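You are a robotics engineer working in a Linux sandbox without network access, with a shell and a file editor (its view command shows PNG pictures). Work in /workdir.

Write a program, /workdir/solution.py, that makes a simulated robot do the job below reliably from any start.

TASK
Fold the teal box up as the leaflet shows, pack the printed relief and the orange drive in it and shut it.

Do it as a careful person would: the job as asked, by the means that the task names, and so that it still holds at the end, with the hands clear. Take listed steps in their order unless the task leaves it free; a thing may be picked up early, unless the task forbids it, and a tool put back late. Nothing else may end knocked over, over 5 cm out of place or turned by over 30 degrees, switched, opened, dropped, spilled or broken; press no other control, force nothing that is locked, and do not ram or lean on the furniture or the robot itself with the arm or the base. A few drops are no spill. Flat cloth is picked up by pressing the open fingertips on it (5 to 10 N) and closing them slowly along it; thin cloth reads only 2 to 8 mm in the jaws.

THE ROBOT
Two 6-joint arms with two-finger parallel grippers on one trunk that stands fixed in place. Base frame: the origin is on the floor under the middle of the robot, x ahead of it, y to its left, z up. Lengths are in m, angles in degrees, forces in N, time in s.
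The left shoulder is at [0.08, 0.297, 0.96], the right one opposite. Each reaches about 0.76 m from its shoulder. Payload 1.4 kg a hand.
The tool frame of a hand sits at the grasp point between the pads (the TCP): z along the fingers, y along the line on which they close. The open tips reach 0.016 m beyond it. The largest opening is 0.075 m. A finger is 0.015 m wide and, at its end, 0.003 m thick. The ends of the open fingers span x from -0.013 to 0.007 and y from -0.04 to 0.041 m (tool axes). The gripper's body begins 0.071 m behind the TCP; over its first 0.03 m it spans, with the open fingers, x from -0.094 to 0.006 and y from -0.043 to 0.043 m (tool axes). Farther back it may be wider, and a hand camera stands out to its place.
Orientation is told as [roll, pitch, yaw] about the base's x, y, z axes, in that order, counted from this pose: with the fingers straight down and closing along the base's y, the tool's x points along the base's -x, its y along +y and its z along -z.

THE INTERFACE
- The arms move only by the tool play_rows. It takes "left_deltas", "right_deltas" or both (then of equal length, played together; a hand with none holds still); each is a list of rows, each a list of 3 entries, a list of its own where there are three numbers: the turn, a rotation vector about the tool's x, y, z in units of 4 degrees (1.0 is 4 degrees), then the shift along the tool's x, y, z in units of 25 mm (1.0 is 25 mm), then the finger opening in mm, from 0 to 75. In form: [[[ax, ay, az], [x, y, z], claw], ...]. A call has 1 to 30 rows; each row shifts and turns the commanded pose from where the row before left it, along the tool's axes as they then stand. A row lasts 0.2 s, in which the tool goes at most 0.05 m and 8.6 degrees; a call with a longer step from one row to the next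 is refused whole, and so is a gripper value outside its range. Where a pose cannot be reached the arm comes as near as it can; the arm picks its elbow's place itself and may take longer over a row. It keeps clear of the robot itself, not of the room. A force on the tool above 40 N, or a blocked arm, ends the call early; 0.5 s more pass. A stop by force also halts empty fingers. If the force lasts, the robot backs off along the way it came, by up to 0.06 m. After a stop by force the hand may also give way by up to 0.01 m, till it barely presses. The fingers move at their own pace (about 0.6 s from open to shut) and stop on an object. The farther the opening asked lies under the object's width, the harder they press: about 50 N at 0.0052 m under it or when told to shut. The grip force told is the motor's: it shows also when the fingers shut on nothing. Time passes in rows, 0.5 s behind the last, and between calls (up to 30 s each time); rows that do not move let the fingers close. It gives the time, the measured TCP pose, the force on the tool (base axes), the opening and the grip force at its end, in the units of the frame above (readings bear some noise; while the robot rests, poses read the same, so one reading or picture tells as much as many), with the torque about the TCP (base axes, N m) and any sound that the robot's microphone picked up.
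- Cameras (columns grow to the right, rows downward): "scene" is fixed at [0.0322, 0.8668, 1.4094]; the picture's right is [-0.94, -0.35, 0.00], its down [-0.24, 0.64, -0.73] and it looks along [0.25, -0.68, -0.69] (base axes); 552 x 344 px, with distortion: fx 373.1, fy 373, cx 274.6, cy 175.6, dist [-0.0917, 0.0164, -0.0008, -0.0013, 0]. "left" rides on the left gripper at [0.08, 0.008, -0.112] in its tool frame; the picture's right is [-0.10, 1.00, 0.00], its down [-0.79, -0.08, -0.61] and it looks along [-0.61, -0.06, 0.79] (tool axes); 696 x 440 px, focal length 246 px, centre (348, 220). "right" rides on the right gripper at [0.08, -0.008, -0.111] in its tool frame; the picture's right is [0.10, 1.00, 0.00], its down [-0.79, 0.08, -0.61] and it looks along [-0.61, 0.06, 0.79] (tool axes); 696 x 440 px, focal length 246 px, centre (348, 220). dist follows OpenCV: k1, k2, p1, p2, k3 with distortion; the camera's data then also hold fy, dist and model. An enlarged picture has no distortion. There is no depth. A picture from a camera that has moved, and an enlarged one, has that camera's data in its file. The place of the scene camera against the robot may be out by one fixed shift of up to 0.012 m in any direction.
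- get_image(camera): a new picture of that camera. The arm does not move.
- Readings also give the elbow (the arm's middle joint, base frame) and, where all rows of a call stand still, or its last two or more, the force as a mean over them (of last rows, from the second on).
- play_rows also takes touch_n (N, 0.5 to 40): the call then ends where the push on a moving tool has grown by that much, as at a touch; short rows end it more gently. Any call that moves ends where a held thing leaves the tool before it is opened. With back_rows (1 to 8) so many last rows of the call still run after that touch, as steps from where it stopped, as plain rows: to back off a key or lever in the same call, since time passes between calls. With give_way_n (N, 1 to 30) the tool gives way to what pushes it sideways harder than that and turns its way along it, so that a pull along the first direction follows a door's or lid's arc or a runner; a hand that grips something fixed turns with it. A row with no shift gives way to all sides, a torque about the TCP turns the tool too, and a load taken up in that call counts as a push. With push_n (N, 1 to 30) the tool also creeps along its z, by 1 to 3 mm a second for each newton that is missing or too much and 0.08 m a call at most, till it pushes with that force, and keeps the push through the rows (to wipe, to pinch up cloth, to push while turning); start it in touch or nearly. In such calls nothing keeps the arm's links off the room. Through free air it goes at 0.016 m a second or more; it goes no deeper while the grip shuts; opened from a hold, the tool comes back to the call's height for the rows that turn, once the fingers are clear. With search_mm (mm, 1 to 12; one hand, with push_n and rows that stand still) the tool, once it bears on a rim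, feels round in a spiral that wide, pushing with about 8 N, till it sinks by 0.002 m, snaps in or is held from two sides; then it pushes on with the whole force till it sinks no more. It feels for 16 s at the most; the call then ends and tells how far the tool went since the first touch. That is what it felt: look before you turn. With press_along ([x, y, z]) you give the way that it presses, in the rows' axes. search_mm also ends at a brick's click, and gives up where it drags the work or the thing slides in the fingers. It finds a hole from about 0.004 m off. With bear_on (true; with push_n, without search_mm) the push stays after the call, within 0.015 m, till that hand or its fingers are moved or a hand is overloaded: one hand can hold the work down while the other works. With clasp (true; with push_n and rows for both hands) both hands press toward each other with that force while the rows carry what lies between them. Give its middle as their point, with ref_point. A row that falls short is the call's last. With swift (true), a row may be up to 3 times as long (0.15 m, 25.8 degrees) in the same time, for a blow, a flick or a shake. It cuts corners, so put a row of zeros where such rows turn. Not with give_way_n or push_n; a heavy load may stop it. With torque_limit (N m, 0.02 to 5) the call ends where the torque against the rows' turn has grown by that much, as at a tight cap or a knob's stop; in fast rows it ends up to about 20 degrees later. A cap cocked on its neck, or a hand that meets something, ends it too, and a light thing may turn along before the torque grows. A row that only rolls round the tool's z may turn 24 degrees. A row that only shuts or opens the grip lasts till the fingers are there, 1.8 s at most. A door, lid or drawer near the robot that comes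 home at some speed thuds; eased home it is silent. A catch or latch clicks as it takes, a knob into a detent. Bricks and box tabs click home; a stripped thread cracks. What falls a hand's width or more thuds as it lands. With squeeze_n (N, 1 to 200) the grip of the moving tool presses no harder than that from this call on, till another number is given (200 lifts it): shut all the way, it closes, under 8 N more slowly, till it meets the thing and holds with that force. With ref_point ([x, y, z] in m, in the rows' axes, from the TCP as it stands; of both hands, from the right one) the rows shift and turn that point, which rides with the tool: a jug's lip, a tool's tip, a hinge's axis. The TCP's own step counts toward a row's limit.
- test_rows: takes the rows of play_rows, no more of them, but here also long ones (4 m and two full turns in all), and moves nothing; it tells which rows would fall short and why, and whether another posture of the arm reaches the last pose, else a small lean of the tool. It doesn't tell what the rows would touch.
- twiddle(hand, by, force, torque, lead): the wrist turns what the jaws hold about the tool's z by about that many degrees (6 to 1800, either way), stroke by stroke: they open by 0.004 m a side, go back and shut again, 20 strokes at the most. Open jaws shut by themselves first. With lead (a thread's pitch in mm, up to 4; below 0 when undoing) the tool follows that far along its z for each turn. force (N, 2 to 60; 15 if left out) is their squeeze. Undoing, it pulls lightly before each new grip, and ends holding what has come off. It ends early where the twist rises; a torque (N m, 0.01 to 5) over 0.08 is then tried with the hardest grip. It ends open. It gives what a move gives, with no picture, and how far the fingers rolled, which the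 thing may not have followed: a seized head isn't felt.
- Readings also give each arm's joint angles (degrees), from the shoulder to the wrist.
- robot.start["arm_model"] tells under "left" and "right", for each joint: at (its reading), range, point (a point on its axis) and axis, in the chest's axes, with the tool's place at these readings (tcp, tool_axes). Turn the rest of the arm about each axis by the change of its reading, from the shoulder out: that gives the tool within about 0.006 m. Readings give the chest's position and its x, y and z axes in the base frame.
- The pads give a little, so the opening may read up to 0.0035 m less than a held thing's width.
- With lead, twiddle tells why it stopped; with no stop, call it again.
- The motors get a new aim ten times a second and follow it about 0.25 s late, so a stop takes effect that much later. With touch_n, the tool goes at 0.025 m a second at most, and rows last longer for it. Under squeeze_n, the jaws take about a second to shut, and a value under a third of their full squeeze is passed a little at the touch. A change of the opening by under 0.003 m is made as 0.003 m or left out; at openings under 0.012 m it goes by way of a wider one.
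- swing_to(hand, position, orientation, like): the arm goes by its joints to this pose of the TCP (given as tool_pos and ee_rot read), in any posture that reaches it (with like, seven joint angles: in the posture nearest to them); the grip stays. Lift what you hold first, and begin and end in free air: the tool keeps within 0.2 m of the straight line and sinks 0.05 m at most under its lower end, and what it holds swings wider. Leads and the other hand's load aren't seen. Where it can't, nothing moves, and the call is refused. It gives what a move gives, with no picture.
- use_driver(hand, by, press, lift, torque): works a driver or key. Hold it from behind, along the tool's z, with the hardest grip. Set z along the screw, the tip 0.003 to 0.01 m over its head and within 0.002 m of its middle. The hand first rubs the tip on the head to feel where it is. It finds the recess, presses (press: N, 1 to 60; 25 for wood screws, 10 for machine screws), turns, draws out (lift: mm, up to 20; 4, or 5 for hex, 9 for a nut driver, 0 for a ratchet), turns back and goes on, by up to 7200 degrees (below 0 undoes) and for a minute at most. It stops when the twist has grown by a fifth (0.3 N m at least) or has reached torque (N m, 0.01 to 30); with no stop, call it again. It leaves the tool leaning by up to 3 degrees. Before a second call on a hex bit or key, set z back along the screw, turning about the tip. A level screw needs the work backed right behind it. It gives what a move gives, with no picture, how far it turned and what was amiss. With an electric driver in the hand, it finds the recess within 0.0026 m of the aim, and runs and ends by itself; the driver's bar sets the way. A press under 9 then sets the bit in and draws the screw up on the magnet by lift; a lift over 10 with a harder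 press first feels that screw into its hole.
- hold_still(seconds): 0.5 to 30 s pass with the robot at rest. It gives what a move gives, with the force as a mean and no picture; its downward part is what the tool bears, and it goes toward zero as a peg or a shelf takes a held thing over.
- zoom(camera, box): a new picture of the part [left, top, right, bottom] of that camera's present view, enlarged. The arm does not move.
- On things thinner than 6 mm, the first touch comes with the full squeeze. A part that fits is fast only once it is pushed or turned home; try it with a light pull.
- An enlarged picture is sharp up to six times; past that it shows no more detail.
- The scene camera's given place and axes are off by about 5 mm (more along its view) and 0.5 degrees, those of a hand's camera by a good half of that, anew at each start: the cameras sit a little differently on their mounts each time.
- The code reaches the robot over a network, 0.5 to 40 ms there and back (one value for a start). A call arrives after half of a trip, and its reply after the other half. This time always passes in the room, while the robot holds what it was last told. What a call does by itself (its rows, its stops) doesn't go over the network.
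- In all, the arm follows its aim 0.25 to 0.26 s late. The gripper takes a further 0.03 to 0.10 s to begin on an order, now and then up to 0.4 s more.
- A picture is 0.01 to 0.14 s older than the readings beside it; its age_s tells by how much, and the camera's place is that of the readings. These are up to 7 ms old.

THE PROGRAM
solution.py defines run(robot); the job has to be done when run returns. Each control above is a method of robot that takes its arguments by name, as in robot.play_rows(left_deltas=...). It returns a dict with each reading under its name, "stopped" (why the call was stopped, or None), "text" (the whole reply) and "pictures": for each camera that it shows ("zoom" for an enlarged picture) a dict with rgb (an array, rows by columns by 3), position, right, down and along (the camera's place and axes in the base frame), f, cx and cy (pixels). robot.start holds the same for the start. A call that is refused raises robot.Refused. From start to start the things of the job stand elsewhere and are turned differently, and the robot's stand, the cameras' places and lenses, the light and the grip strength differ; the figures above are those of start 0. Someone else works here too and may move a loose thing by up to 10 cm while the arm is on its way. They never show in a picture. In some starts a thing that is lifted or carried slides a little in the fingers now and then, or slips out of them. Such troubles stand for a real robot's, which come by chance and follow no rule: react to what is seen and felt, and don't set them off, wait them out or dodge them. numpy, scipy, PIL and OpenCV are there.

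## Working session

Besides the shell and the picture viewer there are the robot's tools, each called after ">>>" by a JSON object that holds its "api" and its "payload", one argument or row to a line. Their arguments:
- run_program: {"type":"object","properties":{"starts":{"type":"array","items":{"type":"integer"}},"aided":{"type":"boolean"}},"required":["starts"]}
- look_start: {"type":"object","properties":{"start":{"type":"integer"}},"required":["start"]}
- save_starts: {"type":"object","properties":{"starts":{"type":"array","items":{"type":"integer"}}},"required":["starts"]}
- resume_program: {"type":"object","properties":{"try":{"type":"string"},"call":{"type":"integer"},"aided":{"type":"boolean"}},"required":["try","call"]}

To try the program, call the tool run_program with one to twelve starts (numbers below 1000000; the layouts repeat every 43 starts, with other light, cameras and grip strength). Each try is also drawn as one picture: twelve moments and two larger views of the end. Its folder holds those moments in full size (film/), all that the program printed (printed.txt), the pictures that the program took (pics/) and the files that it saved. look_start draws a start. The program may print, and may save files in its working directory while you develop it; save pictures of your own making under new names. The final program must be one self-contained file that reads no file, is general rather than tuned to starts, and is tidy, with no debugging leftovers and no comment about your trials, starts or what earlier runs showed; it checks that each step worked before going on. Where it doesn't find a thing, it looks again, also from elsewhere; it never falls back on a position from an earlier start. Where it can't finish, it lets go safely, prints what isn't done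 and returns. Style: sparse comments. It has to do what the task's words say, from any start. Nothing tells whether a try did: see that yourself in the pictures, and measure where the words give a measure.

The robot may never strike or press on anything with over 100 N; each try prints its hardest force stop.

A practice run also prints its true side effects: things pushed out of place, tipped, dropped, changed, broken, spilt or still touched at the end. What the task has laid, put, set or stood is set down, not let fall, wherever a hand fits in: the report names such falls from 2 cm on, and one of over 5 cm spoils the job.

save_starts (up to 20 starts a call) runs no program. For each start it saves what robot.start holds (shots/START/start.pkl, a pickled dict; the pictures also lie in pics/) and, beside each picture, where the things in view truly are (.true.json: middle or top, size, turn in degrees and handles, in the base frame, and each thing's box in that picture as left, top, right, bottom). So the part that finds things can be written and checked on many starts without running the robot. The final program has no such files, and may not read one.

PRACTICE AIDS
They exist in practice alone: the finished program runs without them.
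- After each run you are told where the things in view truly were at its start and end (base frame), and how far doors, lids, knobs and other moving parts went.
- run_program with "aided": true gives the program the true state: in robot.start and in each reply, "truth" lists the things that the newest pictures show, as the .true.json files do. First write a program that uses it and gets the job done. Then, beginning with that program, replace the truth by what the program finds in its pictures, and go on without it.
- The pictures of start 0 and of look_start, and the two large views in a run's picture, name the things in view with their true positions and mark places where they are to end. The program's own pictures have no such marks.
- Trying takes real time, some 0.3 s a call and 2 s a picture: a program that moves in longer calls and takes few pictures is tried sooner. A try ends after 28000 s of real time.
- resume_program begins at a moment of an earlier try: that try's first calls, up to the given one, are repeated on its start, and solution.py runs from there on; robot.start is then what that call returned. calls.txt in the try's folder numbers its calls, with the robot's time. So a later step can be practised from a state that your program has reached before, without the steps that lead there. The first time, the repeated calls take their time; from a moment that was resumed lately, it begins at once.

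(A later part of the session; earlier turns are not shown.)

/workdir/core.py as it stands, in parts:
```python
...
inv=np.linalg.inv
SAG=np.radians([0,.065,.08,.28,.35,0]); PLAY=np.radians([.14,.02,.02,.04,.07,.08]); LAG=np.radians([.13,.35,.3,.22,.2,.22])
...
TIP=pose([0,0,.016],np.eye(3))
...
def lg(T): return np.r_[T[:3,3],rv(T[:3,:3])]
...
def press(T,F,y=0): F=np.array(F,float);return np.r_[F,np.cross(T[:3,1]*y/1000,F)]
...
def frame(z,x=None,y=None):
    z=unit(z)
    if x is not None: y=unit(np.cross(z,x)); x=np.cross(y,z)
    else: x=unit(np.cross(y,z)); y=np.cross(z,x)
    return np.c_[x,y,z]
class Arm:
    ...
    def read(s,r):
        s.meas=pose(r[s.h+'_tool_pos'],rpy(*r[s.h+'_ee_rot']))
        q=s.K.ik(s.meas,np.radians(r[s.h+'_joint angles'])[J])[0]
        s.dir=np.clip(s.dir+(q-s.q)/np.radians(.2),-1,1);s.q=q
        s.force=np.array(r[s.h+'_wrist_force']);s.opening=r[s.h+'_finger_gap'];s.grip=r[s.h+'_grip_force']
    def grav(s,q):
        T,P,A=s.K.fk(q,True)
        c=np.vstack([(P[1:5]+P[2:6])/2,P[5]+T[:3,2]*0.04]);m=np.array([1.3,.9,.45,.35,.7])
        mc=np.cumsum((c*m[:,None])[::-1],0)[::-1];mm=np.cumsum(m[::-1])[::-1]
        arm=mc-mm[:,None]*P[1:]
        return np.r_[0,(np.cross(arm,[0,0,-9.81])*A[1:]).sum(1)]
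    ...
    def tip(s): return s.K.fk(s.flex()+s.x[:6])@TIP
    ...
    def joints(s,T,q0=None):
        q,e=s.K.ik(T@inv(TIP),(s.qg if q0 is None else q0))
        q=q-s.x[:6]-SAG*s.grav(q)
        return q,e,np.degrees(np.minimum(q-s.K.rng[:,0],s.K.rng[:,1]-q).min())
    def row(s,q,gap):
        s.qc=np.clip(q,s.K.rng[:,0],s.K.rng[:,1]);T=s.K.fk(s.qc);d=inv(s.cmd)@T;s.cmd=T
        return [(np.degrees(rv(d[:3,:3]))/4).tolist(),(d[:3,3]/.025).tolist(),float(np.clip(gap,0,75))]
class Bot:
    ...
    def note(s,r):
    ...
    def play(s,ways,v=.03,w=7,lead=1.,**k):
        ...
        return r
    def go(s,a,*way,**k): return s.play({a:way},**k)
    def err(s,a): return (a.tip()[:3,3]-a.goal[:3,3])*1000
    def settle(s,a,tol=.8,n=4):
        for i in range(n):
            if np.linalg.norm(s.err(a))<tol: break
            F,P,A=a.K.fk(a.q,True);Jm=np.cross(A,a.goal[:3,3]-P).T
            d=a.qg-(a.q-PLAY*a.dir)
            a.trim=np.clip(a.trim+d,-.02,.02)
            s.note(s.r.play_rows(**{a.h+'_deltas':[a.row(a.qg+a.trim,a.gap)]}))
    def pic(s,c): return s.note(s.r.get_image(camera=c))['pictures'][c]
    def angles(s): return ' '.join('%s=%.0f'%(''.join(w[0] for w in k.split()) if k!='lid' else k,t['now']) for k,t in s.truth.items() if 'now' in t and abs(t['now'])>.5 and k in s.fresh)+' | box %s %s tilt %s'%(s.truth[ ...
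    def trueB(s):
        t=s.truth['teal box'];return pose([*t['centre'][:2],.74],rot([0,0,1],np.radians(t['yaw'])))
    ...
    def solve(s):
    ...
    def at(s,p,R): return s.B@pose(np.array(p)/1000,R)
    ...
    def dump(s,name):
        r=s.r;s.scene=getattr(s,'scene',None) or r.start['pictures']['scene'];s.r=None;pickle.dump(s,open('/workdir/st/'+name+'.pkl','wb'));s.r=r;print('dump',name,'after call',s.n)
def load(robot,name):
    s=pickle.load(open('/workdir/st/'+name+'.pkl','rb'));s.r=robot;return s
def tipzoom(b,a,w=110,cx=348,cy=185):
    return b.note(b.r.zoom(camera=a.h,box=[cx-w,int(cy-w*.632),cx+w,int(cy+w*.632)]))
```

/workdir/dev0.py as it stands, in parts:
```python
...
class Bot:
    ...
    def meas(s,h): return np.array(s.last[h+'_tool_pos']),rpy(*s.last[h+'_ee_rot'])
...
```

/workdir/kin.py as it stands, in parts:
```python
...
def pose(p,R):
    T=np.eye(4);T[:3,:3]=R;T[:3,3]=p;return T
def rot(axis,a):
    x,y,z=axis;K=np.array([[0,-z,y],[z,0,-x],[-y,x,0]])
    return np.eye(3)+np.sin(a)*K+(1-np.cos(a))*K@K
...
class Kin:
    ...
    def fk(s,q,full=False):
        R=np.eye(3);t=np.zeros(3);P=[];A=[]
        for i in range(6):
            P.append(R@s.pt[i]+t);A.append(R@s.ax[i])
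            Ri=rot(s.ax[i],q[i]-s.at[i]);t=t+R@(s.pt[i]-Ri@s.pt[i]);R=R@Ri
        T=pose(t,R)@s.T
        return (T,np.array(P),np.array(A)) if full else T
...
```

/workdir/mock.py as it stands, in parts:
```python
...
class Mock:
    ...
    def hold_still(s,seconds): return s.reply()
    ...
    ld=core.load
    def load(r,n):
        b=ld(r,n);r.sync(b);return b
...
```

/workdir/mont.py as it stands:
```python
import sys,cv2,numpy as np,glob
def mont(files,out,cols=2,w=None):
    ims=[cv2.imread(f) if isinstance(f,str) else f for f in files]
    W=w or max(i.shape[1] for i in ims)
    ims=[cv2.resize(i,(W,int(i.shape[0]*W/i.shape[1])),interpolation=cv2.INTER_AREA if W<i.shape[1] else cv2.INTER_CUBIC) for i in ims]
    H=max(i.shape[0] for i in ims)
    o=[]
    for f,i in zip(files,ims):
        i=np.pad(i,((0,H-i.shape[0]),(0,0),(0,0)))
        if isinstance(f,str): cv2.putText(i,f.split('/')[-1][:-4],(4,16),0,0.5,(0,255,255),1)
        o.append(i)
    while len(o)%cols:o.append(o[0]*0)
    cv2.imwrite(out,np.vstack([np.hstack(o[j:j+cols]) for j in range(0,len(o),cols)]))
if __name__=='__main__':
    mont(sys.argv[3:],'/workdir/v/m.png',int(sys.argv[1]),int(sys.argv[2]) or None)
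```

```bash
cd /workdir; cat > prim.py <<'E'
from core import *
class Crease:
    def __init__(s,b,a,o,n,L,sx=1,lean=0):
        s.b,s.a,s.o,s.n,s.L,s.sx,s.lean=b,a,np.r_[o,0.],np.r_[n,0.],L,sx,lean
        s.t=np.cross([0,0,1],s.n)
    def P(s,u,z,phi,gap,cmd=None,f=0,both=0):
        t=np.radians(phi);c=s.n*np.cos(t)+[0,0,np.sin(t)]
        Rf=frame(s.n*np.sin(t)-[0,0,np.cos(t)],x=s.sx*s.t)@rot([0,1,0],-np.radians(s.lean))
        T=s.b.at(s.o+s.n*u+[0,0,z]+c*gap/2,Rf)
        return T,(gap if cmd is None else cmd),press(T,[0,0,-f],0 if both else -np.sign(Rf[:,1]@c)*gap/2)
    def st(s,tag=''):
        a=s.a;T=inv(s.b.trueB())@a.tip();y=T[:3,1]*np.sign(T[:3,1]@s.n);g=a.opening*1000;p=T[:3,3]*1000-s.o
        f=lambda q:np.array([q@s.n,q[2]])
        print(tag,'in %s out %s roll %.0f F %s gap %.1f %.0f '%(f(p-y*g/2),f(p+y*g/2),np.degrees(np.arcsin(y[2])),a.force,g,a.grip)+s.b.angles()[:-7])
    def sync(s): s.b.B=s.b.trueB()
    def groove(s,roll,first):
        b,a,P,L=s.b,s.a,s.P,s.L;g=L+18
        if first: b.go(a,P(-10,60,-3,g))
        s.sync();b.go(a,P(-10,10,-3,g));b.settle(a)
        b.go(a,P(-10,3,-3,g,f=6,both=1),v=.004)
        b.go(a,P(-6,3,-3,g-8,f=6,both=1),P(-3,3,-3,g-14,f=6,both=1))
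        a.gap=0;b.go(a,*[P(-1,3,-2,L-1,0,f=8,both=not first)]*5,squeeze_n=16);s.st('shut')
        g=a.opening*1000
        b.go(a,*[P(-1,3,0,g,0,f=14)]*2,squeeze_n=20)
        b.go(a,P(-1.5,3,roll,g,0,f=13),w=5);s.st('roll')
        a.gap=L+18;b.go(a,*[P(-2,3,roll,g,L+18,f=2)]*3,P(-10,12,roll/2,L+18),P(-12,12,0,L+18));s.st('rest')
    def sweep(s,end=140,hold=0):
        b,a,P,L=s.b,s.a,s.P,s.L;D=min(L+3,40);r=D*.5
        s.sync();b.go(a,P(-D,10,0,75));b.settle(a);b.go(a,P(-D,3,0,75,f=18),v=.004)
        b.go(a,*[P(-D,3,0,g,f=18) for g in np.arange(71,D+2,-4)],squeeze_n=30);s.st('up')
        way=[P(-D,3,ph,D*np.cos(np.radians(ph))+2,f=18) for ph in (7,14,21,28)]
        for th in range(125,end+1,7):
            t=np.radians(th);x,z=D+r*np.cos(t)+1.5*np.sin(t),r*np.sin(t)-1.5-1.5*np.cos(t)
            way.append(P(-D,3,np.degrees(np.arctan2(z,x)),np.hypot(x,z),f=20))
        b.go(a,*way);s.st('over')
        for i in range(hold): b.note(b.r.hold_still(seconds=30))
        b.go(a,P(-D,3,28,D,f=10),P(-D,3,14,D+10,f=8),P(-D,8,5,70));s.st('rest')
E
cat > solution.py <<'E'
import sys; sys.path.insert(0,'/workdir')
from prim import *
def run(robot):
    b=load(robot,'drag13');L,R=b.L,b.R
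    b.pic('scene');b.B=b.trueB()
    c=Crease(b,L,[77.1,220],[1,0],33.5,sx=-1)
    c.groove(50,1);c.groove(45,0);c.sweep(175);c.sweep(175);c.sweep(175,4)
    b.dump('wing13')
E
python3 mock.py 13 2>&1| grep -E "REACH|Error|time"
```

```text
time 58.10000000000021
```

>>> {"api": "resume_program", "payload": {
  "try": "runs/017_start13",
  "call": 29,
  "aided": true
}}

```text
start 13: the program ran to its end; ended at 233 s after 53 calls; force stops 1, the hardest at 40 N; side effects: none; picture: runs/028_start13/film.png
truly, at the start (base frame, m): teal box middle [0.419, 0.055, 0.741], turned -10.0 degrees; printed relief middle [0.403, -0.168, 0.752], turned 171.0 degrees; teal box inside top [0.419, 0.056, 0.743], turned -10.0 degrees; orange drive middle [0.538, -0.239, 0.749], turned 114.0 degrees; teal box left side middle [0.317, 0.073, 0.741], turned to 0.0 degrees (shut 90.0, open 0.0); teal box left back ear middle [0.337, 0.179, 0.741], turned to 0.0 degrees (shut 90.0, open 0.0); teal box left front ear middle [0.298, -0.035, 0.741], turned to -0.0 degrees (shut 90.0, open 0.0); teal box back wall middle [0.438, 0.161, 0.741], turned to -0.0 degrees (shut 90.0, open 0.0); teal box front wall middle [0.399, -0.052, 0.741], turned to -0.0 degrees (shut 90.0, open 0.0); teal box wall top middle [0.395, -0.076, 0.741], turned to 0.0 degrees (shut 90.0, open 0.0); teal box inner wall middle [0.39, -0.1, 0.741], turned to 0.0 degrees (shut 90.0, open 0.0); teal box right side middle [0.52, 0.036, 0.741], turned to 0.0 degrees (shut 90.0, open 0.0); teal box left lid wing middle [0.365, 0.282, 0.741], turned to 0.0 degrees (shut 90.0, open 0.0); teal box right back ear middle [0.539, 0.142, 0.741], turned to 0.0 degrees (shut 90.0, open 0.0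); teal box lid middle [0.457, 0.262, 0.741], turned to 0.0 degrees (shut 90.0, open 0.0); teal box right front ear middle [0.5, -0.072, 0.741], turned to -0.0 degrees (shut 90.0, open 0.0)
truly, at the end (base frame, m): teal box middle [0.337, 0.098, 0.742], turned 4.0 degrees; printed relief middle [0.403, -0.168, 0.752], turned 171.0 degrees; teal box inside top [0.337, 0.1, 0.743], turned 4.0 degrees; orange drive middle [0.538, -0.239, 0.749], turned 114.0 degrees; teal box right lid wing middle [0.417, 0.318, 0.743], turned to 6.0 degrees (shut 90.0, open 0.0); teal box lid middle [0.324, 0.309, 0.741], turned to 0.0 degrees (shut 90.0, open 0.0); teal box right back ear middle [0.433, 0.212, 0.742], turned to 0.2 degrees (shut 90.0, open 0.0); teal box lid flap middle [0.318, 0.408, 0.742], turned to 0.6 degrees (shut 90.0, open 0.0); teal box back wall middle [0.33, 0.206, 0.742], turned to -0.0 degrees (shut 90.0, open 0.0); teal box left lid wing middle [0.231, 0.306, 0.742], turned to 0.7 degrees (shut 90.0, open 0.0); teal box right side middle [0.44, 0.105, 0.742], turned to 0.3 degrees (shut 90.0, open 0.0); teal box left back ear middle [0.228, 0.199, 0.742], turned to 0.1 degrees (shut 90.0, open 0.0); teal box left side middle [0.234, 0.092, 0.742], turned to 0.3 degrees (shut 90.0, open 0.0); teal box right front ear middle [0.447, -0.005, 0.742], turned to 0.1 degrees (shut 90.0, open 0.0); teal box front wall middle [0.344, -0.01, 0.742], turned to 0.1 degrees (shut 90.0, open 0.0); teal box inner wall middle [0.347, -0.059, 0.742], turned to 0.0 degrees (shut 90.0, open 0.0)
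truly, parts that move: teal box left side turns from 90 (shut) to 0 (open) degrees: 0 at the start, 0 to 0.4 on the way, 0.3 at the end; teal box left back ear turns from 90 (shut) to 0 (open) degrees: 0 at the start, 0 to 0.2 on the way, 0.1 at the end; teal box left front ear turns from 90 (shut) to 0 (open) degrees: -0 at the start, -0 to -0 on the way, 0 at the end; teal box back wall turns from 90 (shut) to 0 (open) degrees: -0 at the start, -0.6 to -0 on the way, -0 at the end; teal box front wall turns from 90 (shut) to 0 (open) degrees: -0 at the start, -0 to 0.1 on the way, 0.1 at the end; teal box wall top turns from 90 (shut) to 0 (open) degrees: 0 at the start, 0 to 0 on the way, 0 at the end; teal box inner wall turns from 90 (shut) to 0 (open) degrees: 0 at the start, 0 to 0 on the way, 0 at the end; teal box right side turns from 90 (shut) to 0 (open) degrees: 0 at the start, 0 to 0.3 on the way, 0.3 at the end
shut in [13.2  1.4] out [36.8  1. ] roll -1 F [ 2.2 -1.   9.4] gap 23.6 14 rlw=3 | box [0.379, 0.109, 0.742] -13.0
STOP stopped in row 10 (left hand): the arm was blocked (hand on something outside); the commanded pose is now the measured one
roll in [21.6  6.3] out [21.6  6.3] roll 50 F [ 0.7  0.4 -0.2] gap 0.0 6  | box [0.373, 0.108, 0.742] -12.0
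rest in [-0.   1.8] out [51.6 -0.9] roll -3 F [-2.9  0.1 -0.5] gap 51.7 0  | box [0.369, 0.106, 0.742] -11.0
shut in [4.8 1.1] out [34.5 -0.3] roll -3 F [ 1.9  0.2 10.3] gap 29.8 13 rlw=3 | box [0.368, 0.105, 0.742] -10.0
roll in [3.3 0.3] out [3.3 0.3] roll 42 F [ 3.  -0.1 10.1] gap 0.0 35 rlw=2 | box [0.368, 0.105, 0.742] -10.0
rest in [-0.2  2.8] out [51.3  0.3] roll -3 F [-1.6 -0.4  0.1] gap 51.7 0 rlw=3 | box [0.365, 0.103, 0.742] -6.0
STOP stopped in row 6 (left hand): the force on the tool passed its limit at 40 N (the readings are from after the stop); the commanded
up in [-21.6   2.7] out [35.6  2.6] roll -0 F [-0.1 -0.1  0.3] gap 57.2 0 bw=-1 rlw=6 | box [0.362, 0.103, 0.742] -4.0
over in [-12.2   2.6] out [6.  5.4] roll 9 F [-0.3 -0.3 18.2] gap 18.4 0 rlw=6 | box [0.361, 0.103, 0.742] -4.0
rest in [-21.4   2.2] out [47.9  7.5] roll 4 F [-1.8  0.5  0. ] gap 69.5 0 rlw=6 | box [0.358, 0.103, 0.742] -3.0
up in [-1.8  2.5] out [37.7  6.1] roll 5 F [ 2.7 -0.8 16.7] gap 39.7 0 llw=1 lf=1 rlw=6 | box [0.356, 0.102, 0.742] -1.0
over in [-5.5  2.8] out [11.5  5.6] roll 9 F [-0.3  0.7 20.7] gap 17.3 0 llw=1 lf=1 rlw=6 | box [0.352, 0.104, 0.742] -1.0
rest in [-16.4   1.9] out [52.9  8.1] roll 5 F [-2.  -0.2  1. ] gap 69.7 0 llw=1 lf=1 rlw=6 | box [0.348, 0.101, 0.742] 0.0
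up in [-0.9  2.7] out [37.7  6.3] roll 5 F [ 1.5  0.2 18.5] gap 38.8 1 llw=1 lf=1 rlw=8 | box [0.345, 0.101, 0.742] 2.0
over in [-2.   2.5] out [16.2  5.5] roll 9 F [ 0.   1.4 21.2] gap 18.4 0 llw=1 lf=1 rlw=6 | box [0.341, 0.102, 0.742] 3.0
rest in [-16.5   3.1] out [53.2  8.3] roll 4 F [-1.9  0.   0.2] gap 70.1 0 llw=1 lf=1 rlw=6 | box [0.337, 0.098, 0.742] 4.0
dump wing13 after call 82
```

```bash
cd /workdir; cat > solution.py <<'E'
import sys; sys.path.insert(0,'/workdir')
from prim import *
def run(robot):
    b=load(robot,'drag13');a=b.L
    b.pic('scene');b.B=b.trueB()
    s=Crease(b,a,[77.1,220],[1,0],33.5,sx=-1);P,L=s.P,s.L;g=L+20
    b.go(a,P(-13,60,-3,g),P(-13,10,-3,g));b.settle(a)
    b.go(a,P(-13,3,-4,g,f=8,both=1),v=.004,squeeze_n=12);s.st('down');tipzoom(b,a)
    for g in (L+14,L+8,L+2,L-4,L-10):
        a.gap=g;b.go(a,*[P(min(-1,L-g+2),3,-5,max(g,L-2),g,f=8,both=1)]*2);s.st(g)
    tipzoom(b,a);g=a.opening*1000;a.gap=0
    b.go(a,*[P(-1,3,-5,g,0,f=14,both=1)]*3,squeeze_n=20);s.st('sq');b.dump('wing13')
    for ph in (0,5,10,15,20,30,40,50):
        b.go(a,P(-1,3,ph,g,0,f=13),w=5);s.st(ph)
        if ph in (5,15,30): tipzoom(b,a)
        if a.opening<.02: break
E
python3 mock.py 13 2>&1| grep -E "REACH|Error|time"
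```

```text
time 13.799999999999994
```

>>> {"api": "resume_program", "payload": {
  "try": "runs/017_start13",
  "call": 29,
  "aided": true
}}

```text
start 13: the program ran to its end; ended at 56 s after 17 calls; force stops 0; side effects: scan box right dust is still touched; picture: runs/029_start13/film.png
truly, at the start (base frame, m): teal box middle [0.419, 0.055, 0.741], turned -10.0 degrees; printed relief middle [0.403, -0.168, 0.752], turned 171.0 degrees; teal box inside top [0.419, 0.056, 0.743], turned -10.0 degrees; orange drive middle [0.538, -0.239, 0.749], turned 114.0 degrees; teal box left side middle [0.317, 0.073, 0.741], turned to 0.0 degrees (shut 90.0, open 0.0); teal box left back ear middle [0.337, 0.179, 0.741], turned to 0.0 degrees (shut 90.0, open 0.0); teal box left front ear middle [0.298, -0.035, 0.741], turned to -0.0 degrees (shut 90.0, open 0.0); teal box back wall middle [0.438, 0.161, 0.741], turned to -0.0 degrees (shut 90.0, open 0.0); teal box front wall middle [0.399, -0.052, 0.741], turned to -0.0 degrees (shut 90.0, open 0.0); teal box wall top middle [0.395, -0.076, 0.741], turned to 0.0 degrees (shut 90.0, open 0.0); teal box inner wall middle [0.39, -0.1, 0.741], turned to 0.0 degrees (shut 90.0, open 0.0); teal box right side middle [0.52, 0.036, 0.741], turned to 0.0 degrees (shut 90.0, open 0.0); teal box left lid wing middle [0.365, 0.282, 0.741], turned to 0.0 degrees (shut 90.0, open 0.0); teal box right back ear middle [0.539, 0.142, 0.741], turned to 0.0 degrees (shut 90.0, open 0.0); teal box lid middle [0.457, 0.262, 0.741], turned to 0.0 degrees (shut 90.0, open 0.0); teal box right front ear middle [0.5, -0.072, 0.741], turned to -0.0 degrees (shut 90.0, open 0.0)
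truly, at the end (base frame, m): teal box middle [0.379, 0.109, 0.742], turned -13.0 degrees; printed relief middle [0.403, -0.168, 0.752], turned 171.0 degrees; teal box inside top [0.38, 0.111, 0.743], turned -13.0 degrees; orange drive middle [0.538, -0.239, 0.749], turned 114.0 degrees; teal box right lid wing middle [0.52, 0.296, 0.741], turned to 0.0 degrees (shut 90.0, open 0.0); teal box lid middle [0.429, 0.315, 0.741], turned to 0.0 degrees (shut 90.0, open 0.0); teal box right back ear middle [0.505, 0.19, 0.742], turned to 0.2 degrees (shut 90.0, open 0.0); teal box lid flap middle [0.451, 0.411, 0.742], turned to 0.2 degrees (shut 90.0, open 0.0); teal box back wall middle [0.405, 0.215, 0.742], turned to -0.0 degrees (shut 90.0, open 0.0); teal box left lid wing middle [0.338, 0.339, 0.742], turned to 0.0 degrees (shut 90.0, open 0.0); teal box left back ear middle [0.304, 0.238, 0.742], turned to 0.1 degrees (shut 90.0, open 0.0); teal box right side middle [0.48, 0.085, 0.742], turned to 0.1 degrees (shut 90.0, open 0.0); teal box left side middle [0.279, 0.133, 0.742], turned to 0.1 degrees (shut 90.0, open 0.0); leaflet middle [0.749, 0.064, 0.873], turned -100.0 degrees; teal box right front ear middle [0.454, -0.022, 0.742], turned to 0.0 degrees (shut 90.0, open 0.0); teal box front wall middle [0.354, 0.004, 0.742], turned to 0.1 degrees (shut 90.0, open 0.0)
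truly, parts that move: teal box left side turns from 90 (shut) to 0 (open) degrees: 0 at the start, 0 to 0.1 on the way, 0.1 at the end; teal box left back ear turns from 90 (shut) to 0 (open) degrees: 0 at the start, 0 to 0.1 on the way, 0.1 at the end; teal box left front ear turns from 90 (shut) to 0 (open) degrees: -0 at the start, -0 to -0 on the way, 0 at the end; teal box back wall turns from 90 (shut) to 0 (open) degrees: -0 at the start, -0.1 to -0 on the way, -0 at the end; teal box front wall turns from 90 (shut) to 0 (open) degrees: -0 at the start, -0 to 0.1 on the way, 0.1 at the end; teal box wall top turns from 90 (shut) to 0 (open) degrees: 0 at the start, 0 to 0 on the way, 0 at the end; teal box inner wall turns from 90 (shut) to 0 (open) degrees: 0 at the start, 0 to 0 on the way, 0 at the end; teal box right side turns from 90 (shut) to 0 (open) degrees: 0 at the start, 0 to 0.1 on the way, 0.1 at the end
down in [-16.    2.8] out [37.6 -1.7] roll -5 F [-4.4  0.1  8.9] gap 53.8 0  | box [0.38, 0.109, 0.741] -14.0
47.5 in [-11.2   2.4] out [36.4 -1.6] roll -5 F [-1.2  0.3  7.4] gap 47.7 0  | box [0.38, 0.109, 0.742] -14.0
41.5 in [-5.8  2.2] out [35.3 -1.5] roll -5 F [-1.3  0.5  6.7] gap 41.2 0  | box [0.38, 0.109, 0.742] -14.0
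35.5 in [-1.   1.3] out [34.1 -1.8] roll -5 F [-2.6  0.8  9. ] gap 35.3 1  | box [0.38, 0.109, 0.742] -14.0
29.5 in [7.4 1.5] out [37.3 -0.9] roll -5 F [1.7 0.4 7.3] gap 30.0 4 rlw=1 | box [0.379, 0.109, 0.742] -13.0
23.5 in [8.8 1.3] out [36.1 -0.6] roll -4 F [1.9 0.4 7.2] gap 27.4 8 rlw=1 | box [0.379, 0.109, 0.742] -13.0
sq in [10.9  2.1] out [36.6  0.4] roll -4 F [ 2.3 -0.4 14.2] gap 25.8 17 rlw=2 | box [0.379, 0.109, 0.742] -13.0
dump wing13 after call 43
0 in [11.  3.] out [36.8  3.4] roll 1 F [ 3.4 -0.2 11.1] gap 25.8 16 rlw=6 | box [0.379, 0.109, 0.742] -13.0
5 in [13.8  1.9] out [23.8  2.9] roll 5 F [ 1.9  0.5 13. ] gap 10.1 0  | box [0.379, 0.109, 0.742] -13.0
```

```bash
cd /workdir; python3 mont.py 3 520 $(ls -d runs/* | tail -1)/pics/*zoom*.png
```

```text
(no output)
```

View /workdir/v/m.png

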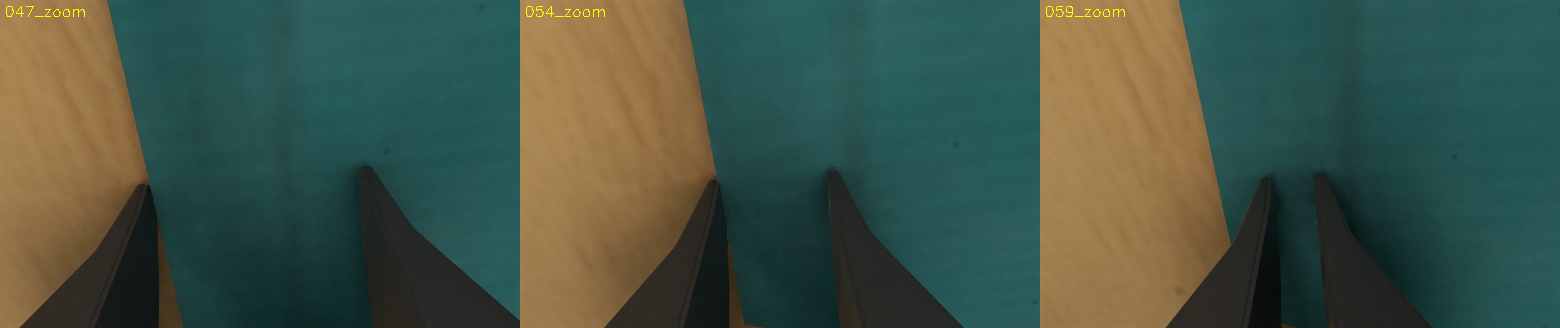

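```bash
cd /workdir; cat > solution.py <<'E'
import sys; sys.path.insert(0,'/workdir')
from prim import *
def wide(s,rolls,S=11,N=20):
    b,a,P,L=s.b,s.a,s.P,s.L;d=70-L
    b.go(a,P(-d,60,-2,75));s.sync();b.go(a,P(-d,10,-2,75));b.settle(a)
    b.go(a,P(-d,3,-2,75,f=4),v=.004,squeeze_n=S);s.st('down')
    b.go(a,*[P(-d,3,-2,69,69,f=4)]*3);s.st('near')
    b.go(a,P(-d,3,-2.2,69,69,f=N));a.gap=0
    b.go(a,*[P(-d,3,-2.2,69,0,f=N)]*3);s.st('sq');d=a.opening*1000-L+.5
    for ph in rolls:
        t=np.radians(ph);g=d*np.cos(t)+np.sqrt(max(L*L-(d*np.sin(t)+3)**2,25))
        b.go(a,P(-d,3,ph,g,0,f=N),w=4);s.st(ph)
        if a.opening<.02: break
    a.gap=75;b.go(a,*[P(-d,3,ph,g,75,f=4)]*3,P(-d,10,0,75));s.st('rest')
def run(robot):
    b=load(robot,'drag13');a=b.L
    b.pic('scene');b.B=b.trueB()
    wide(Crease(b,a,[77.1,220],[1,0],33.5,sx=-1),(5,10,20,30,35,40))
    b.go(a,a.goal@pose([0,0,-.06],np.eye(3)))
    wide(Crease(b,a,[81.5,0],[1,0],41.8,sx=1),(5,10,20,30,40,45))
E
python3 mock.py 13 2>&1| grep -E "REACH|Error|time"
```

```text
REACH left [547.8 230.3 808.6] 0.0092 0.2 [  3.6  50.7  66.8  62.3  91.8 117.8]
REACH left [543.5 222.7 808.1] 0.0387 0.2 [  4.9  48.7  70.7  60.6  91.9 117.8]
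REACH left [539.2 215.1 807.7] 0.0681 0.2 [  6.2  46.8  74.2  59.1  92.  117.8]
REACH left [534.9 207.5 807.3] 0.0977 0.2 [  7.6  45.1  77.5  57.7  92.1 117.8]
REACH left [530.6 199.8 806.8] 0.1272 0.2 [  8.9  43.4  80.5  56.5  92.1 117.8]
REACH left [526.3 192.2 806.4] 0.1568 0.2 [ 10.3  41.8  83.4  55.3  92.2 117.8]
REACH left [522.  184.6 806. ] 0.1864 0.2 [ 11.6  40.3  86.1  54.3  92.2 117.8]
REACH left [517.7 177.  805.5] 0.2160 0.2 [ 13.   38.9  88.7  53.3  92.2 117.8]
REACH left [513.4 169.4 805.1] 0.2457 0.2 [ 14.4  37.5  91.2  52.4  92.1 117.8]
REACH left [509.2 161.8 804.7] 0.2753 0.2 [ 15.7  36.1  93.5  51.5  92.1 117.8]
REACH left [504.9 154.2 804.2] 0.3050 0.2 [ 17.1  34.8  95.8  50.7  92.  117.8]
REACH left [500.6 146.6 803.8] 0.3347 0.2 [ 18.5  33.6  97.9  49.9  91.9 117.8]
REACH left [496.3 138.9 803.4] 0.3644 0.2 [ 19.9  32.3 100.   49.2  91.8 117.8]
REACH left [492.  131.3 802.9] 0.3941 0.2 [ 21.3  31.1 102.1  48.5  91.7 117.8]
REACH left [487.7 123.7 802.5] 0.4238 0.2 [ 22.7  30.  104.   47.8  91.5 117.8]
REACH left [483.4 116.1 802.1] 0.4535 0.2 [ 24.1  28.8 105.9  47.2  91.4 117.8]
REACH left [479.1 108.5 801.6] 0.4832 0.2 [ 25.5  27.7 107.8  46.5  91.3 117.8]
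REACH left [474.8 100.9 801.2] 0.5130 0.2 [ 26.9  26.5 109.6  45.8  91.1 117.8]
REACH left [470.5  93.3 800.7] 0.5430 0.2 [ 28.3  25.4 111.4  45.1  91.1 117.8]
REACH left [466.2  85.6 800.3] 0.5733 0.2 [ 29.9  24.3 113.4  44.2  91.3 117.8]
REACH left [461.9  78.  799.9] 0.6045 0.2 [ 31.8  22.8 115.9  42.4  92.1 117.8]
REACH left [461.9  78.  774.9] 0.6051 0.2 [ 32.   25.5 119.1  35.5  92.5 117.8]
REACH left [461.9  78.  749.9] 0.6048 0.2 [ 32.1  28.7 121.7  28.5  92.4 117.8]
REACH left [461.9  78.  746.4] 0.6038 0.2 [ 31.8  28.8 122.8  26.5  91.8 117.8]
REACH left [461.9  78.  742.9] 0.6024 0.2 [ 31.4  29.  123.4  25.1  90.8 117.8]
REACH left [459.   78.8 743. ] 0.6011 0.2 [ 31.1  28.5 124.2  24.9  89.7 117.8]
REACH left [459.   78.8 743. ] 0.5996 0.2 [ 30.6  28.6 123.5  25.8  88.7 117.8]
REACH left [459.   78.8 743. ] 0.5985 0.2 [ 30.2  29.1 122.5  27.3  88.  117.8]
REACH left [459.   78.8 743. ] 0.5981 0.2 [ 30.1  29.7 121.3  29.1  87.9 117.8]
REACH left [459.   78.8 742.9] 0.5987 0.2 [ 30.2  30.3 120.1  30.7  88.2 117.8]
REACH left [459.   78.8 742.9] 0.6000 0.2 [ 30.5  30.8 119.3  31.8  89.  117.8]
REACH left [459.   78.8 742.9] 0.6017 0.2 [ 30.9  31.  119.   32.2  90.1 117.8]
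REACH left [459.   78.8 742.9] 0.6034 0.2 [ 31.4  31.  119.4  31.7  91.2 117.8]
REACH left [459.   78.8 742.9] 0.6048 0.2 [ 31.9  30.6 120.2  30.4  92.  117.8]
REACH left [459.   78.8 742.9] 0.6054 0.2 [ 32.1  30.1 121.4  28.8  92.4 117.8]
REACH left [476.1  74.3 743.5] 0.6056 0.2 [ 31.9  33.  118.5  27.6  94.  117.8]
REACH left [493.2  69.7 744.2] 0.6073 0.2 [ 32.2  35.8 116.2  25.5  96.6 117.8]
REACH left [493.2  69.7 744.2] 0.6085 0.2 [ 33.   34.9 119.   21.1  98.  117.8]
REACH left [493.2  69.7 744.2] 0.6077 0.2 [ 33.2  33.8 122.   16.6  98.1 117.8]
REACH left [493.2  69.7 744.2] 0.6055 0.2 [ 32.8  32.7 124.4  12.8  96.9 117.8]
REACH left [493.2  69.7 744.2] 0.6026 0.2 [ 32.   32.  125.8  10.7  94.8 117.8]
REACH left [493.2  69.7 744.2] 0.5994 0.2 [ 31.   31.5 126.1  10.4  92.3 117.8]
REACH left [493.2  69.7 744.2] 0.5966 0.2 [ 30.   31.5 125.3  12.   90.1 117.8]
REACH left [511.2  64.9 747.7] 0.5920 0.2 [ 28.5  33.5 117.3  20.1  87.7 117.8]
REACH left [529.1  60.1 751.2] 0.5885 0.2 [ 27.4  36.9 107.3  29.9  86.1 117.8]
time 31.99999999999995
```

```bash
cd /workdir; python3 - <<'E'
s=open('core.py').read()
s=s.replace("    def go(s,a,*way","""    def travel(s,a,T,gap=None):
        if isinstance(T,tuple): T,gap=T[:2]
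        q=a.solve(T)[0];n=int(np.abs(q-a.qg).max()/.05)+1;q0=a.qg
        way=[(a.K.fk(k+a.x[:6]+SAG*a.grav(k))@TIP,gap) for k in q0+np.linspace(0,1,n+1)[1:,None]*(q-q0)]
        out=[];last=a.goal
        for i,(P,g) in enumerate(way):
            nxt=way[min(i+1,n-1)][0];d=lg(inv(last)@nxt)
            if i==n-1 or np.linalg.norm(d[:3])>.04 or np.linalg.norm(d[3:])>.122: out.append((P,g));last=P
        return s.play({a:out},v=.04)
    def go(s,a,*way""")
s=s.replace("    def row(s,q,gap):","""    def solve(s,T):
        d=T[:3,3]-s.K.pt[0];az=np.arctan2(d[1],d[0]);x=-T[:3,0]
        best=None
        for j7 in (0,-1.5,1.5):
            r=s.joints(T,np.array([az,1.,1.4,.6,np.pi/2,j7]))
            if best is None or r[1]<best[1]: best=r
            if r[1]<1e-4: break
        return best
    def row(s,q,gap):""")
open('core.py','w').write(s)
E
cat > chk.sh <<'E'
python3 mock.py ${1:-13} 2>&1| grep -E "REACH|Error|Refused|^time" | awk 'NR<4||/^time|Error|Refused/'
E
sed -i 's/b.go(a,P(-d,60,-2,75));s.sync()/b.travel(a,P(-d,60,-2,75));s.sync()/' solution.py; sh chk.sh
```

```text
REACH left [529.1  60.1 751.2] 0.0179 7.4 [ 31.3  83.7  15.3  80.6  91.1 -73.5]
time 40.30000000000001
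```

```bash
cd /workdir; sed -i 's/P(-d,10,0,75));s.st(.rest.)/P(-d,10,8,75));s.st("rest")/; s/\[81.5,0\],\[1,0\],41.8/[81.5,40],[1,0],41.8/' solution.py; sh chk.sh
```

```text
time 34.799999999999976
```

>>> {"api": "resume_program", "payload": {
  "try": "runs/017_start13",
  "call": 29,
  "aided": true
}}

```text
start 13: the program ran to its end; ended at 100 s after 31 calls; force stops 1, the hardest at 40 N; side effects: none; picture: runs/030_start13/film.png
truly, at the start (base frame, m): teal box middle [0.419, 0.055, 0.741], turned -10.0 degrees; printed relief middle [0.403, -0.168, 0.752], turned 171.0 degrees; teal box inside top [0.419, 0.056, 0.743], turned -10.0 degrees; orange drive middle [0.538, -0.239, 0.749], turned 114.0 degrees; teal box left side middle [0.317, 0.073, 0.741], turned to 0.0 degrees (shut 90.0, open 0.0); teal box left back ear middle [0.337, 0.179, 0.741], turned to 0.0 degrees (shut 90.0, open 0.0); teal box left front ear middle [0.298, -0.035, 0.741], turned to -0.0 degrees (shut 90.0, open 0.0); teal box back wall middle [0.438, 0.161, 0.741], turned to -0.0 degrees (shut 90.0, open 0.0); teal box front wall middle [0.399, -0.052, 0.741], turned to -0.0 degrees (shut 90.0, open 0.0); teal box wall top middle [0.395, -0.076, 0.741], turned to 0.0 degrees (shut 90.0, open 0.0); teal box inner wall middle [0.39, -0.1, 0.741], turned to 0.0 degrees (shut 90.0, open 0.0); teal box right side middle [0.52, 0.036, 0.741], turned to 0.0 degrees (shut 90.0, open 0.0); teal box left lid wing middle [0.365, 0.282, 0.741], turned to 0.0 degrees (shut 90.0, open 0.0); teal box right back ear middle [0.539, 0.142, 0.741], turned to 0.0 degrees (shut 90.0, open 0.0); teal box lid middle [0.457, 0.262, 0.741], turned to 0.0 degrees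 (shut 90.0, open 0.0); teal box right front ear middle [0.5, -0.072, 0.741], turned to -0.0 degrees (shut 90.0, open 0.0)
truly, at the end (base frame, m): teal box middle [0.384, 0.108, 0.742], turned -14.0 degrees; printed relief middle [0.403, -0.168, 0.752], turned 171.0 degrees; teal box inside top [0.385, 0.11, 0.743], turned -14.0 degrees; orange drive middle [0.538, -0.239, 0.749], turned 114.0 degrees; teal box right side middle [0.484, 0.083, 0.742], turned to 0.1 degrees (shut 90.0, open 0.0); teal box right back ear middle [0.51, 0.188, 0.742], turned to 0.2 degrees (shut 90.0, open 0.0); teal box back wall middle [0.411, 0.213, 0.741], turned to -0.0 degrees (shut 90.0, open 0.0); teal box right front ear middle [0.458, -0.024, 0.742], turned to 0.3 degrees (shut 90.0, open 0.0); teal box right lid wing middle [0.527, 0.293, 0.742], turned to 0.8 degrees (shut 90.0, open 0.0); teal box front wall middle [0.358, 0.003, 0.742], turned to 0.3 degrees (shut 90.0, open 0.0); teal box lid middle [0.436, 0.313, 0.741], turned to 0.0 degrees (shut 90.0, open 0.0); teal box left side middle [0.284, 0.133, 0.742], turned to 0.2 degrees (shut 90.0, open 0.0); teal box left back ear middle [0.311, 0.238, 0.742], turned to 0.1 degrees (shut 90.0, open 0.0); teal box wall top middle [0.352, -0.021, 0.742], turned to 0.0 degrees (shut 90.0, open 0.0); teal box inner wall middle [0.346, -0.045, 0.742], turned to 0.0 degrees (shut 90.0, open 0.0); teal box left lid wing middle [0.346, 0.339, 0.742], turned to 0.2 degrees (shut 90.0, open 0.0)
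truly, parts that move: teal box left side turns from 90 (shut) to 0 (open) degrees: 0 at the start, 0 to 0.2 on the way, 0.2 at the end; teal box left back ear turns from 90 (shut) to 0 (open) degrees: 0 at the start, 0 to 0.2 on the way, 0.1 at the end; teal box left front ear turns from 90 (shut) to 0 (open) degrees: -0 at the start, -0 to 0.2 on the way, 0.2 at the end; teal box back wall turns from 90 (shut) to 0 (open) degrees: -0 at the start, -0.2 to 0.3 on the way, -0 at the end; teal box front wall turns from 90 (shut) to 0 (open) degrees: -0 at the start, -0 to 0.3 on the way, 0.3 at the end; teal box wall top turns from 90 (shut) to 0 (open) degrees: 0 at the start, 0 to 0 on the way, 0 at the end; teal box inner wall turns from 90 (shut) to 0 (open) degrees: 0 at the start, 0 to 0 on the way, 0 at the end; teal box right side turns from 90 (shut) to 0 (open) degrees: 0 at the start, 0 to 11.8 on the way, 0.1 at the end
down in [-37.1   1.5] out [37.9 -1. ] roll -2 F [0.6 0.4 7.4] gap 75.0 0  | box [0.38, 0.109, 0.742] -14.0
near in [-33.1   0.9] out [35.1 -0.5] roll -1 F [ 0.8 -0.6  3.9] gap 68.2 0 rlw=1 | box [0.38, 0.109, 0.742] -14.0
sq in [-31.2   2.7] out [36.2  1.4] roll -1 F [ 0.1 -0.3 19.9] gap 67.4 11 rlw=1 | box [0.38, 0.109, 0.742] -14.0
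5 in [-30.6   2.6] out [18.7  6.7] roll 5 F [-1.8  2.1 20.1] gap 49.4 0 rlw=1 | box [0.381, 0.109, 0.742] -14.0
10 in [-27.2   2.7] out [-13.2   4.5] roll 7 F [-4.4  5.8 33.1] gap 14.1 0 rlw=1 | box [0.383, 0.109, 0.742] -14.0
rest in [-39.8  10.9] out [34.4 21.3] roll 8 F [-1.1 -0.6  0.3] gap 74.9 0 rlw=1 | box [0.382, 0.109, 0.742] -14.0
STOP stopped in row 2 (left hand): the force on the tool passed its limit at 40 N (the readings are from after the stop); the commanded
down in [-28.4   2.7] out [46.5 -0.2] roll -2 F [ 0.5 -0.6 -0.4] gap 74.9 0 rlw=1 | box [0.382, 0.109, 0.741] -14.0
near in [-27.1   2.2] out [42.2  0.3] roll -2 F [ 0.1 -1.9  4.3] gap 69.3 3 rs=1 rlw=1 | box [0.383, 0.109, 0.741] -14.0
sq in [-23.4   3.7] out [42.8  2.1] roll -1 F [ 0.7 -0.6 20.3] gap 66.3 12 rs=1 rlw=1 | box [0.383, 0.109, 0.741] -14.0
5 in [-22.7   3.8] out [42.6 10.5] roll 6 F [ 2.  -1.  20.9] gap 65.7 9 rs=12 rlw=1 | box [0.383, 0.109, 0.741] -14.0
10 in [-21.6   3.8] out [23.  11.1] roll 9 F [-0.9 -0.5 20.9] gap 45.2 0 rlw=1 | box [0.384, 0.108, 0.741] -14.0
20 in [-22.7   3.9] out [-8.4  8.5] roll 18 F [-1.3  0.2 18.6] gap 15.0 0 rlw=1 | box [0.388, 0.107, 0.741] -14.0
rest in [-29.6   7.2] out [44.7 17.1] roll 8 F [-2.3  0.7  0.8] gap 74.9 0 rlw=1 | box [0.384, 0.108, 0.742] -14.0
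```

```bash
cd /workdir; python3 - <<'E'
s=open('solution.py').read()
s=s.replace("def wide(s,rolls,S=11,N=20)","def wide(s,rolls,S=26,N=28)")
s=s.replace("b.go(a,P(-d,3,-2,75,f=4),v=.004,squeeze_n=S)","b.go(a,P(-d,3,-2,75),P(-d,3,-2,75,f=4),v=.002,squeeze_n=S)")
s=s.replace("b.go(a,P(-d,3,-2.2,69,69,f=N));a.gap=0","b.go(a,P(-d,3,-3,69,69,f=N));a.gap=0").replace("P(-d,3,-2.2,69,0,f=N)","P(-d,3,-3,69,0,f=N)")
s=s.replace("(5,10,20,30,35,40)","(0,3,6,10,20,30,35,40)").replace("(5,10,20,30,40,45)","(0,3,6,10,20,30,40,45)")
s=s.replace("if a.opening<.02: break","if a.grip<3: break")
open('solution.py','w').write(s)
E
sh chk.sh
```

```text
time 36.79999999999998
```

>>> {"api": "resume_program", "payload": {
  "try": "runs/017_start13",
  "call": 29,
  "aided": true
}}

```text
start 13: the program ran to its end; ended at 100 s after 33 calls; force stops 1, the hardest at 40 N; side effects: none; picture: runs/031_start13/film.png
truly, at the start (base frame, m): teal box middle [0.419, 0.055, 0.741], turned -10.0 degrees; printed relief middle [0.403, -0.168, 0.752], turned 171.0 degrees; teal box inside top [0.419, 0.056, 0.743], turned -10.0 degrees; orange drive middle [0.538, -0.239, 0.749], turned 114.0 degrees; teal box left side middle [0.317, 0.073, 0.741], turned to 0.0 degrees (shut 90.0, open 0.0); teal box left back ear middle [0.337, 0.179, 0.741], turned to 0.0 degrees (shut 90.0, open 0.0); teal box left front ear middle [0.298, -0.035, 0.741], turned to -0.0 degrees (shut 90.0, open 0.0); teal box back wall middle [0.438, 0.161, 0.741], turned to -0.0 degrees (shut 90.0, open 0.0); teal box front wall middle [0.399, -0.052, 0.741], turned to -0.0 degrees (shut 90.0, open 0.0); teal box wall top middle [0.395, -0.076, 0.741], turned to 0.0 degrees (shut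 90.0, open 0.0); teal box inner wall middle [0.39, -0.1, 0.741], turned to 0.0 degrees (shut 90.0, open 0.0); teal box right side middle [0.52, 0.036, 0.741], turned to 0.0 degrees (shut 90.0, open 0.0); teal box left lid wing middle [0.365, 0.282, 0.741], turned to 0.0 degrees (shut 90.0, open 0.0); teal box right back ear middle [0.539, 0.142, 0.741], turned to 0.0 degrees (shut 90.0, open 0.0); teal box lid middle [0.457, 0.262, 0.741], turned to 0.0 degrees (shut 90.0, open 0.0); teal box right front ear middle [0.5, -0.072, 0.741], turned to -0.0 degrees (shut 90.0, open 0.0)
truly, at the end (base frame, m): teal box middle [0.375, 0.109, 0.741], turned -13.0 degrees; printed relief middle [0.403, -0.168, 0.752], turned 171.0 degrees; teal box inside top [0.375, 0.111, 0.743], turned -13.0 degrees; orange drive middle [0.538, -0.239, 0.749], turned 114.0 degrees; teal box right back ear middle [0.5, 0.19, 0.743], turned to 0.3 degrees (shut 90.0, open 0.0); teal box right side middle [0.475, 0.085, 0.743], turned to 4.1 degrees (shut 90.0, open 0.0); teal box back wall middle [0.4, 0.215, 0.742], turned to 0.2 degrees (shut 90.0, open 0.0); teal box right lid wing middle [0.516, 0.296, 0.743], turned to 3.2 degrees (shut 90.0, open 0.0); teal box right front ear middle [0.449, -0.022, 0.743], turned to 0.0 degrees (shut 90.0, open 0.0); teal box lid middle [0.424, 0.315, 0.742], turned to -0.3 degrees (shut 90.0, open 0.0); teal box front wall middle [0.35, 0.004, 0.742], turned to 0.4 degrees (shut 90.0, open 0.0); teal box left back ear middle [0.3, 0.238, 0.742], turned to 0.3 degrees (shut 90.0, open 0.0); teal box left side middle [0.275, 0.133, 0.742], turned to 0.2 degrees (shut 90.0, open 0.0); teal box wall top middle [0.344, -0.02, 0.742], turned to 0.0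 degrees (shut 90.0, open 0.0); teal box inner wall middle [0.338, -0.044, 0.742], turned to 0.0 degrees (shut 90.0, open 0.0); teal box left lid wing middle [0.334, 0.339, 0.742], turned to 0.1 degrees (shut 90.0, open 0.0)
truly, parts that move: teal box left side turns from 90 (shut) to 0 (open) degrees: 0 at the start, 0 to 0.2 on the way, 0.2 at the end; teal box left back ear turns from 90 (shut) to 0 (open) degrees: 0 at the start, 0 to 0.3 on the way, 0.3 at the end; teal box left front ear turns from 90 (shut) to 0 (open) degrees: -0 at the start, -0 to -0 on the way, 0 at the end; teal box back wall turns from 90 (shut) to 0 (open) degrees: -0 at the start, -0.5 to 0.7 on the way, 0.2 at the end; teal box front wall turns from 90 (shut) to 0 (open) degrees: -0 at the start, -0 to 0.4 on the way, 0.4 at the end; teal box wall top turns from 90 (shut) to 0 (open) degrees: 0 at the start, 0 to 0 on the way, 0 at the end; teal box inner wall turns from 90 (shut) to 0 (open) degrees: 0 at the start, 0 to 0 on the way, 0 at the end; teal box right side turns from 90 (shut) to 0 (open) degrees: 0 at the start, 0 to 14.8 on the way, 4.1 at the end
down in [-35.8   1.9] out [39.2 -0.5] roll -2 F [1.1 0.3 4. ] gap 75.0 0  | box [0.38, 0.109, 0.742] -14.0
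near in [-33.   1.] out [35.1 -0.8] roll -1 F [ 1.1 -0.9  2.2] gap 68.2 0 rlw=1 | box [0.38, 0.109, 0.742] -14.0
sq in [-28.3   2.7] out [35.8  0.6] roll -2 F [ 0.9 -0.1 28. ] gap 64.2 26 rlw=2 | box [0.38, 0.109, 0.742] -14.0
0 in [-29.4   2.2] out [34.6  2.4] roll 0 F [ 1.7  0.3 27.1] gap 64.0 25 rlw=6 | box [0.38, 0.109, 0.742] -14.0
3 in [-29.   2.] out [34.7  5.4] roll 3 F [ 2.2 -0.8 28.2] gap 63.8 24 rlw=12 | box [0.38, 0.109, 0.742] -14.0
STOP stopped in row 1 (left hand): the force on the tool passed its limit at 40 N (the readings are from after the stop); the commanded
6 in [-22.    2.5] out [30.3  8.1] roll 6 F [ 0.1 -0.5 -0.2] gap 52.6 0 rlw=3 | box [0.379, 0.109, 0.742] -14.0
rest in [-25.8   1.6] out [48.1 12.4] roll 8 F [0.5 0.5 0.1] gap 74.7 0 rlw=3 | box [0.378, 0.109, 0.742] -13.0
down in [-28.    1.9] out [46.6 -0.6] roll -2 F [ 1.4 -1.7 11.2] gap 74.7 0 rlw=3 | box [0.378, 0.109, 0.741] -13.0
near in [-28.3   1.4] out [42.4 -0.6] roll -2 F [ 0.7 -0.6  7.2] gap 70.7 0 rlw=3 | box [0.379, 0.109, 0.741] -13.0
sq in [-26.3   0.5] out [41.6 -2.5] roll -3 F [-0.6 -0.9 30.7] gap 68.0 23 rlw=3 | box [0.379, 0.109, 0.741] -13.0
0 in [-26.3   2.3] out [41.5  2.7] roll 0 F [ 0.3 -0.9 31.7] gap 67.8 22 rs=5 rlw=3 | box [0.379, 0.109, 0.741] -13.0
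3 in [-25.2   1.4] out [41.2  5. ] roll 3 F [ 1.3  0.2 29.7] gap 66.5 22 rs=9 rlw=3 | box [0.379, 0.109, 0.741] -13.0
6 in [-21.4  -1.3] out [39.1  5.9] roll 7 F [ 1.5  0.5 28.7] gap 61.0 18 rs=15 rlw=3 | box [0.379, 0.109, 0.741] -13.0
10 in [-9.4  0.1] out [38.6  9.9] roll 12 F [-2.1 -1.5 29.8] gap 49.0 0 bw=1 rs=6 lid=-1 rlw=3 | box [0.377, 0.109, 0.741] -13.0
rest in [-26.1   3.3] out [48.1 13.8] roll 8 F [-0.4  0.  -0.4] gap 74.9 0 rs=4 rlw=3 | box [0.375, 0.109, 0.741] -13.0
```

```bash
cd /workdir
python3 - <<'E'
s=open('solution.py').read()
s=s.replace("S=26,N=28","S=15,N=22")
s=s.replace("(0,3,6,10,20,30,35,40)","(3,6,10,20,30,35,40)").replace("(0,3,6,10,20,30,40,45)","(3,6,10,20,30,40,45)")
s=s.replace("b=load(robot,'drag13');a=b.L","b=load(robot,'drag13',1);a=b.L;b.go(a,a.goal@pose([0,0,-.06],np.eye(3)))")
s=s.replace("P(-d,3,-2.2,69,0,f=N)","P(-d,3,-2,69,0,f=N)").replace("P(-d,3,-3,69,","P(-d,3,-2.3,69,")
open('solution.py','w').write(s)
s=open('core.py').read()
s=s.replace("""def load(robot,name):
    s=pickle.load(open('/workdir/st/'+name+'.pkl','rb'));s.r=robot;return s""","""def load(robot,name,fresh=0):
    s=pickle.load(open('/workdir/st/'+name+'.pkl','rb'));s.r=robot
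    if fresh and 'left_tool_pos' in robot.start and not hasattr(robot,'sync'):
        for a in s.arms:
            a.read(robot.start);a.cmd=a.meas.copy();a.qc=a.q.copy();a.qg=a.q.copy();a.goal=a.tip();a.W=np.zeros(6);a.gap=min(75,a.opening*1000)
    return s""")
open('core.py','w').write(s)
E
sed -i 's/def load(r,n):/def load(r,n,f=0):/' mock.py; sh chk.sh; tail -1 runs/031_start13/calls.txt
```

```text
time 36.899999999999984
62 100.4 s play_rows
```

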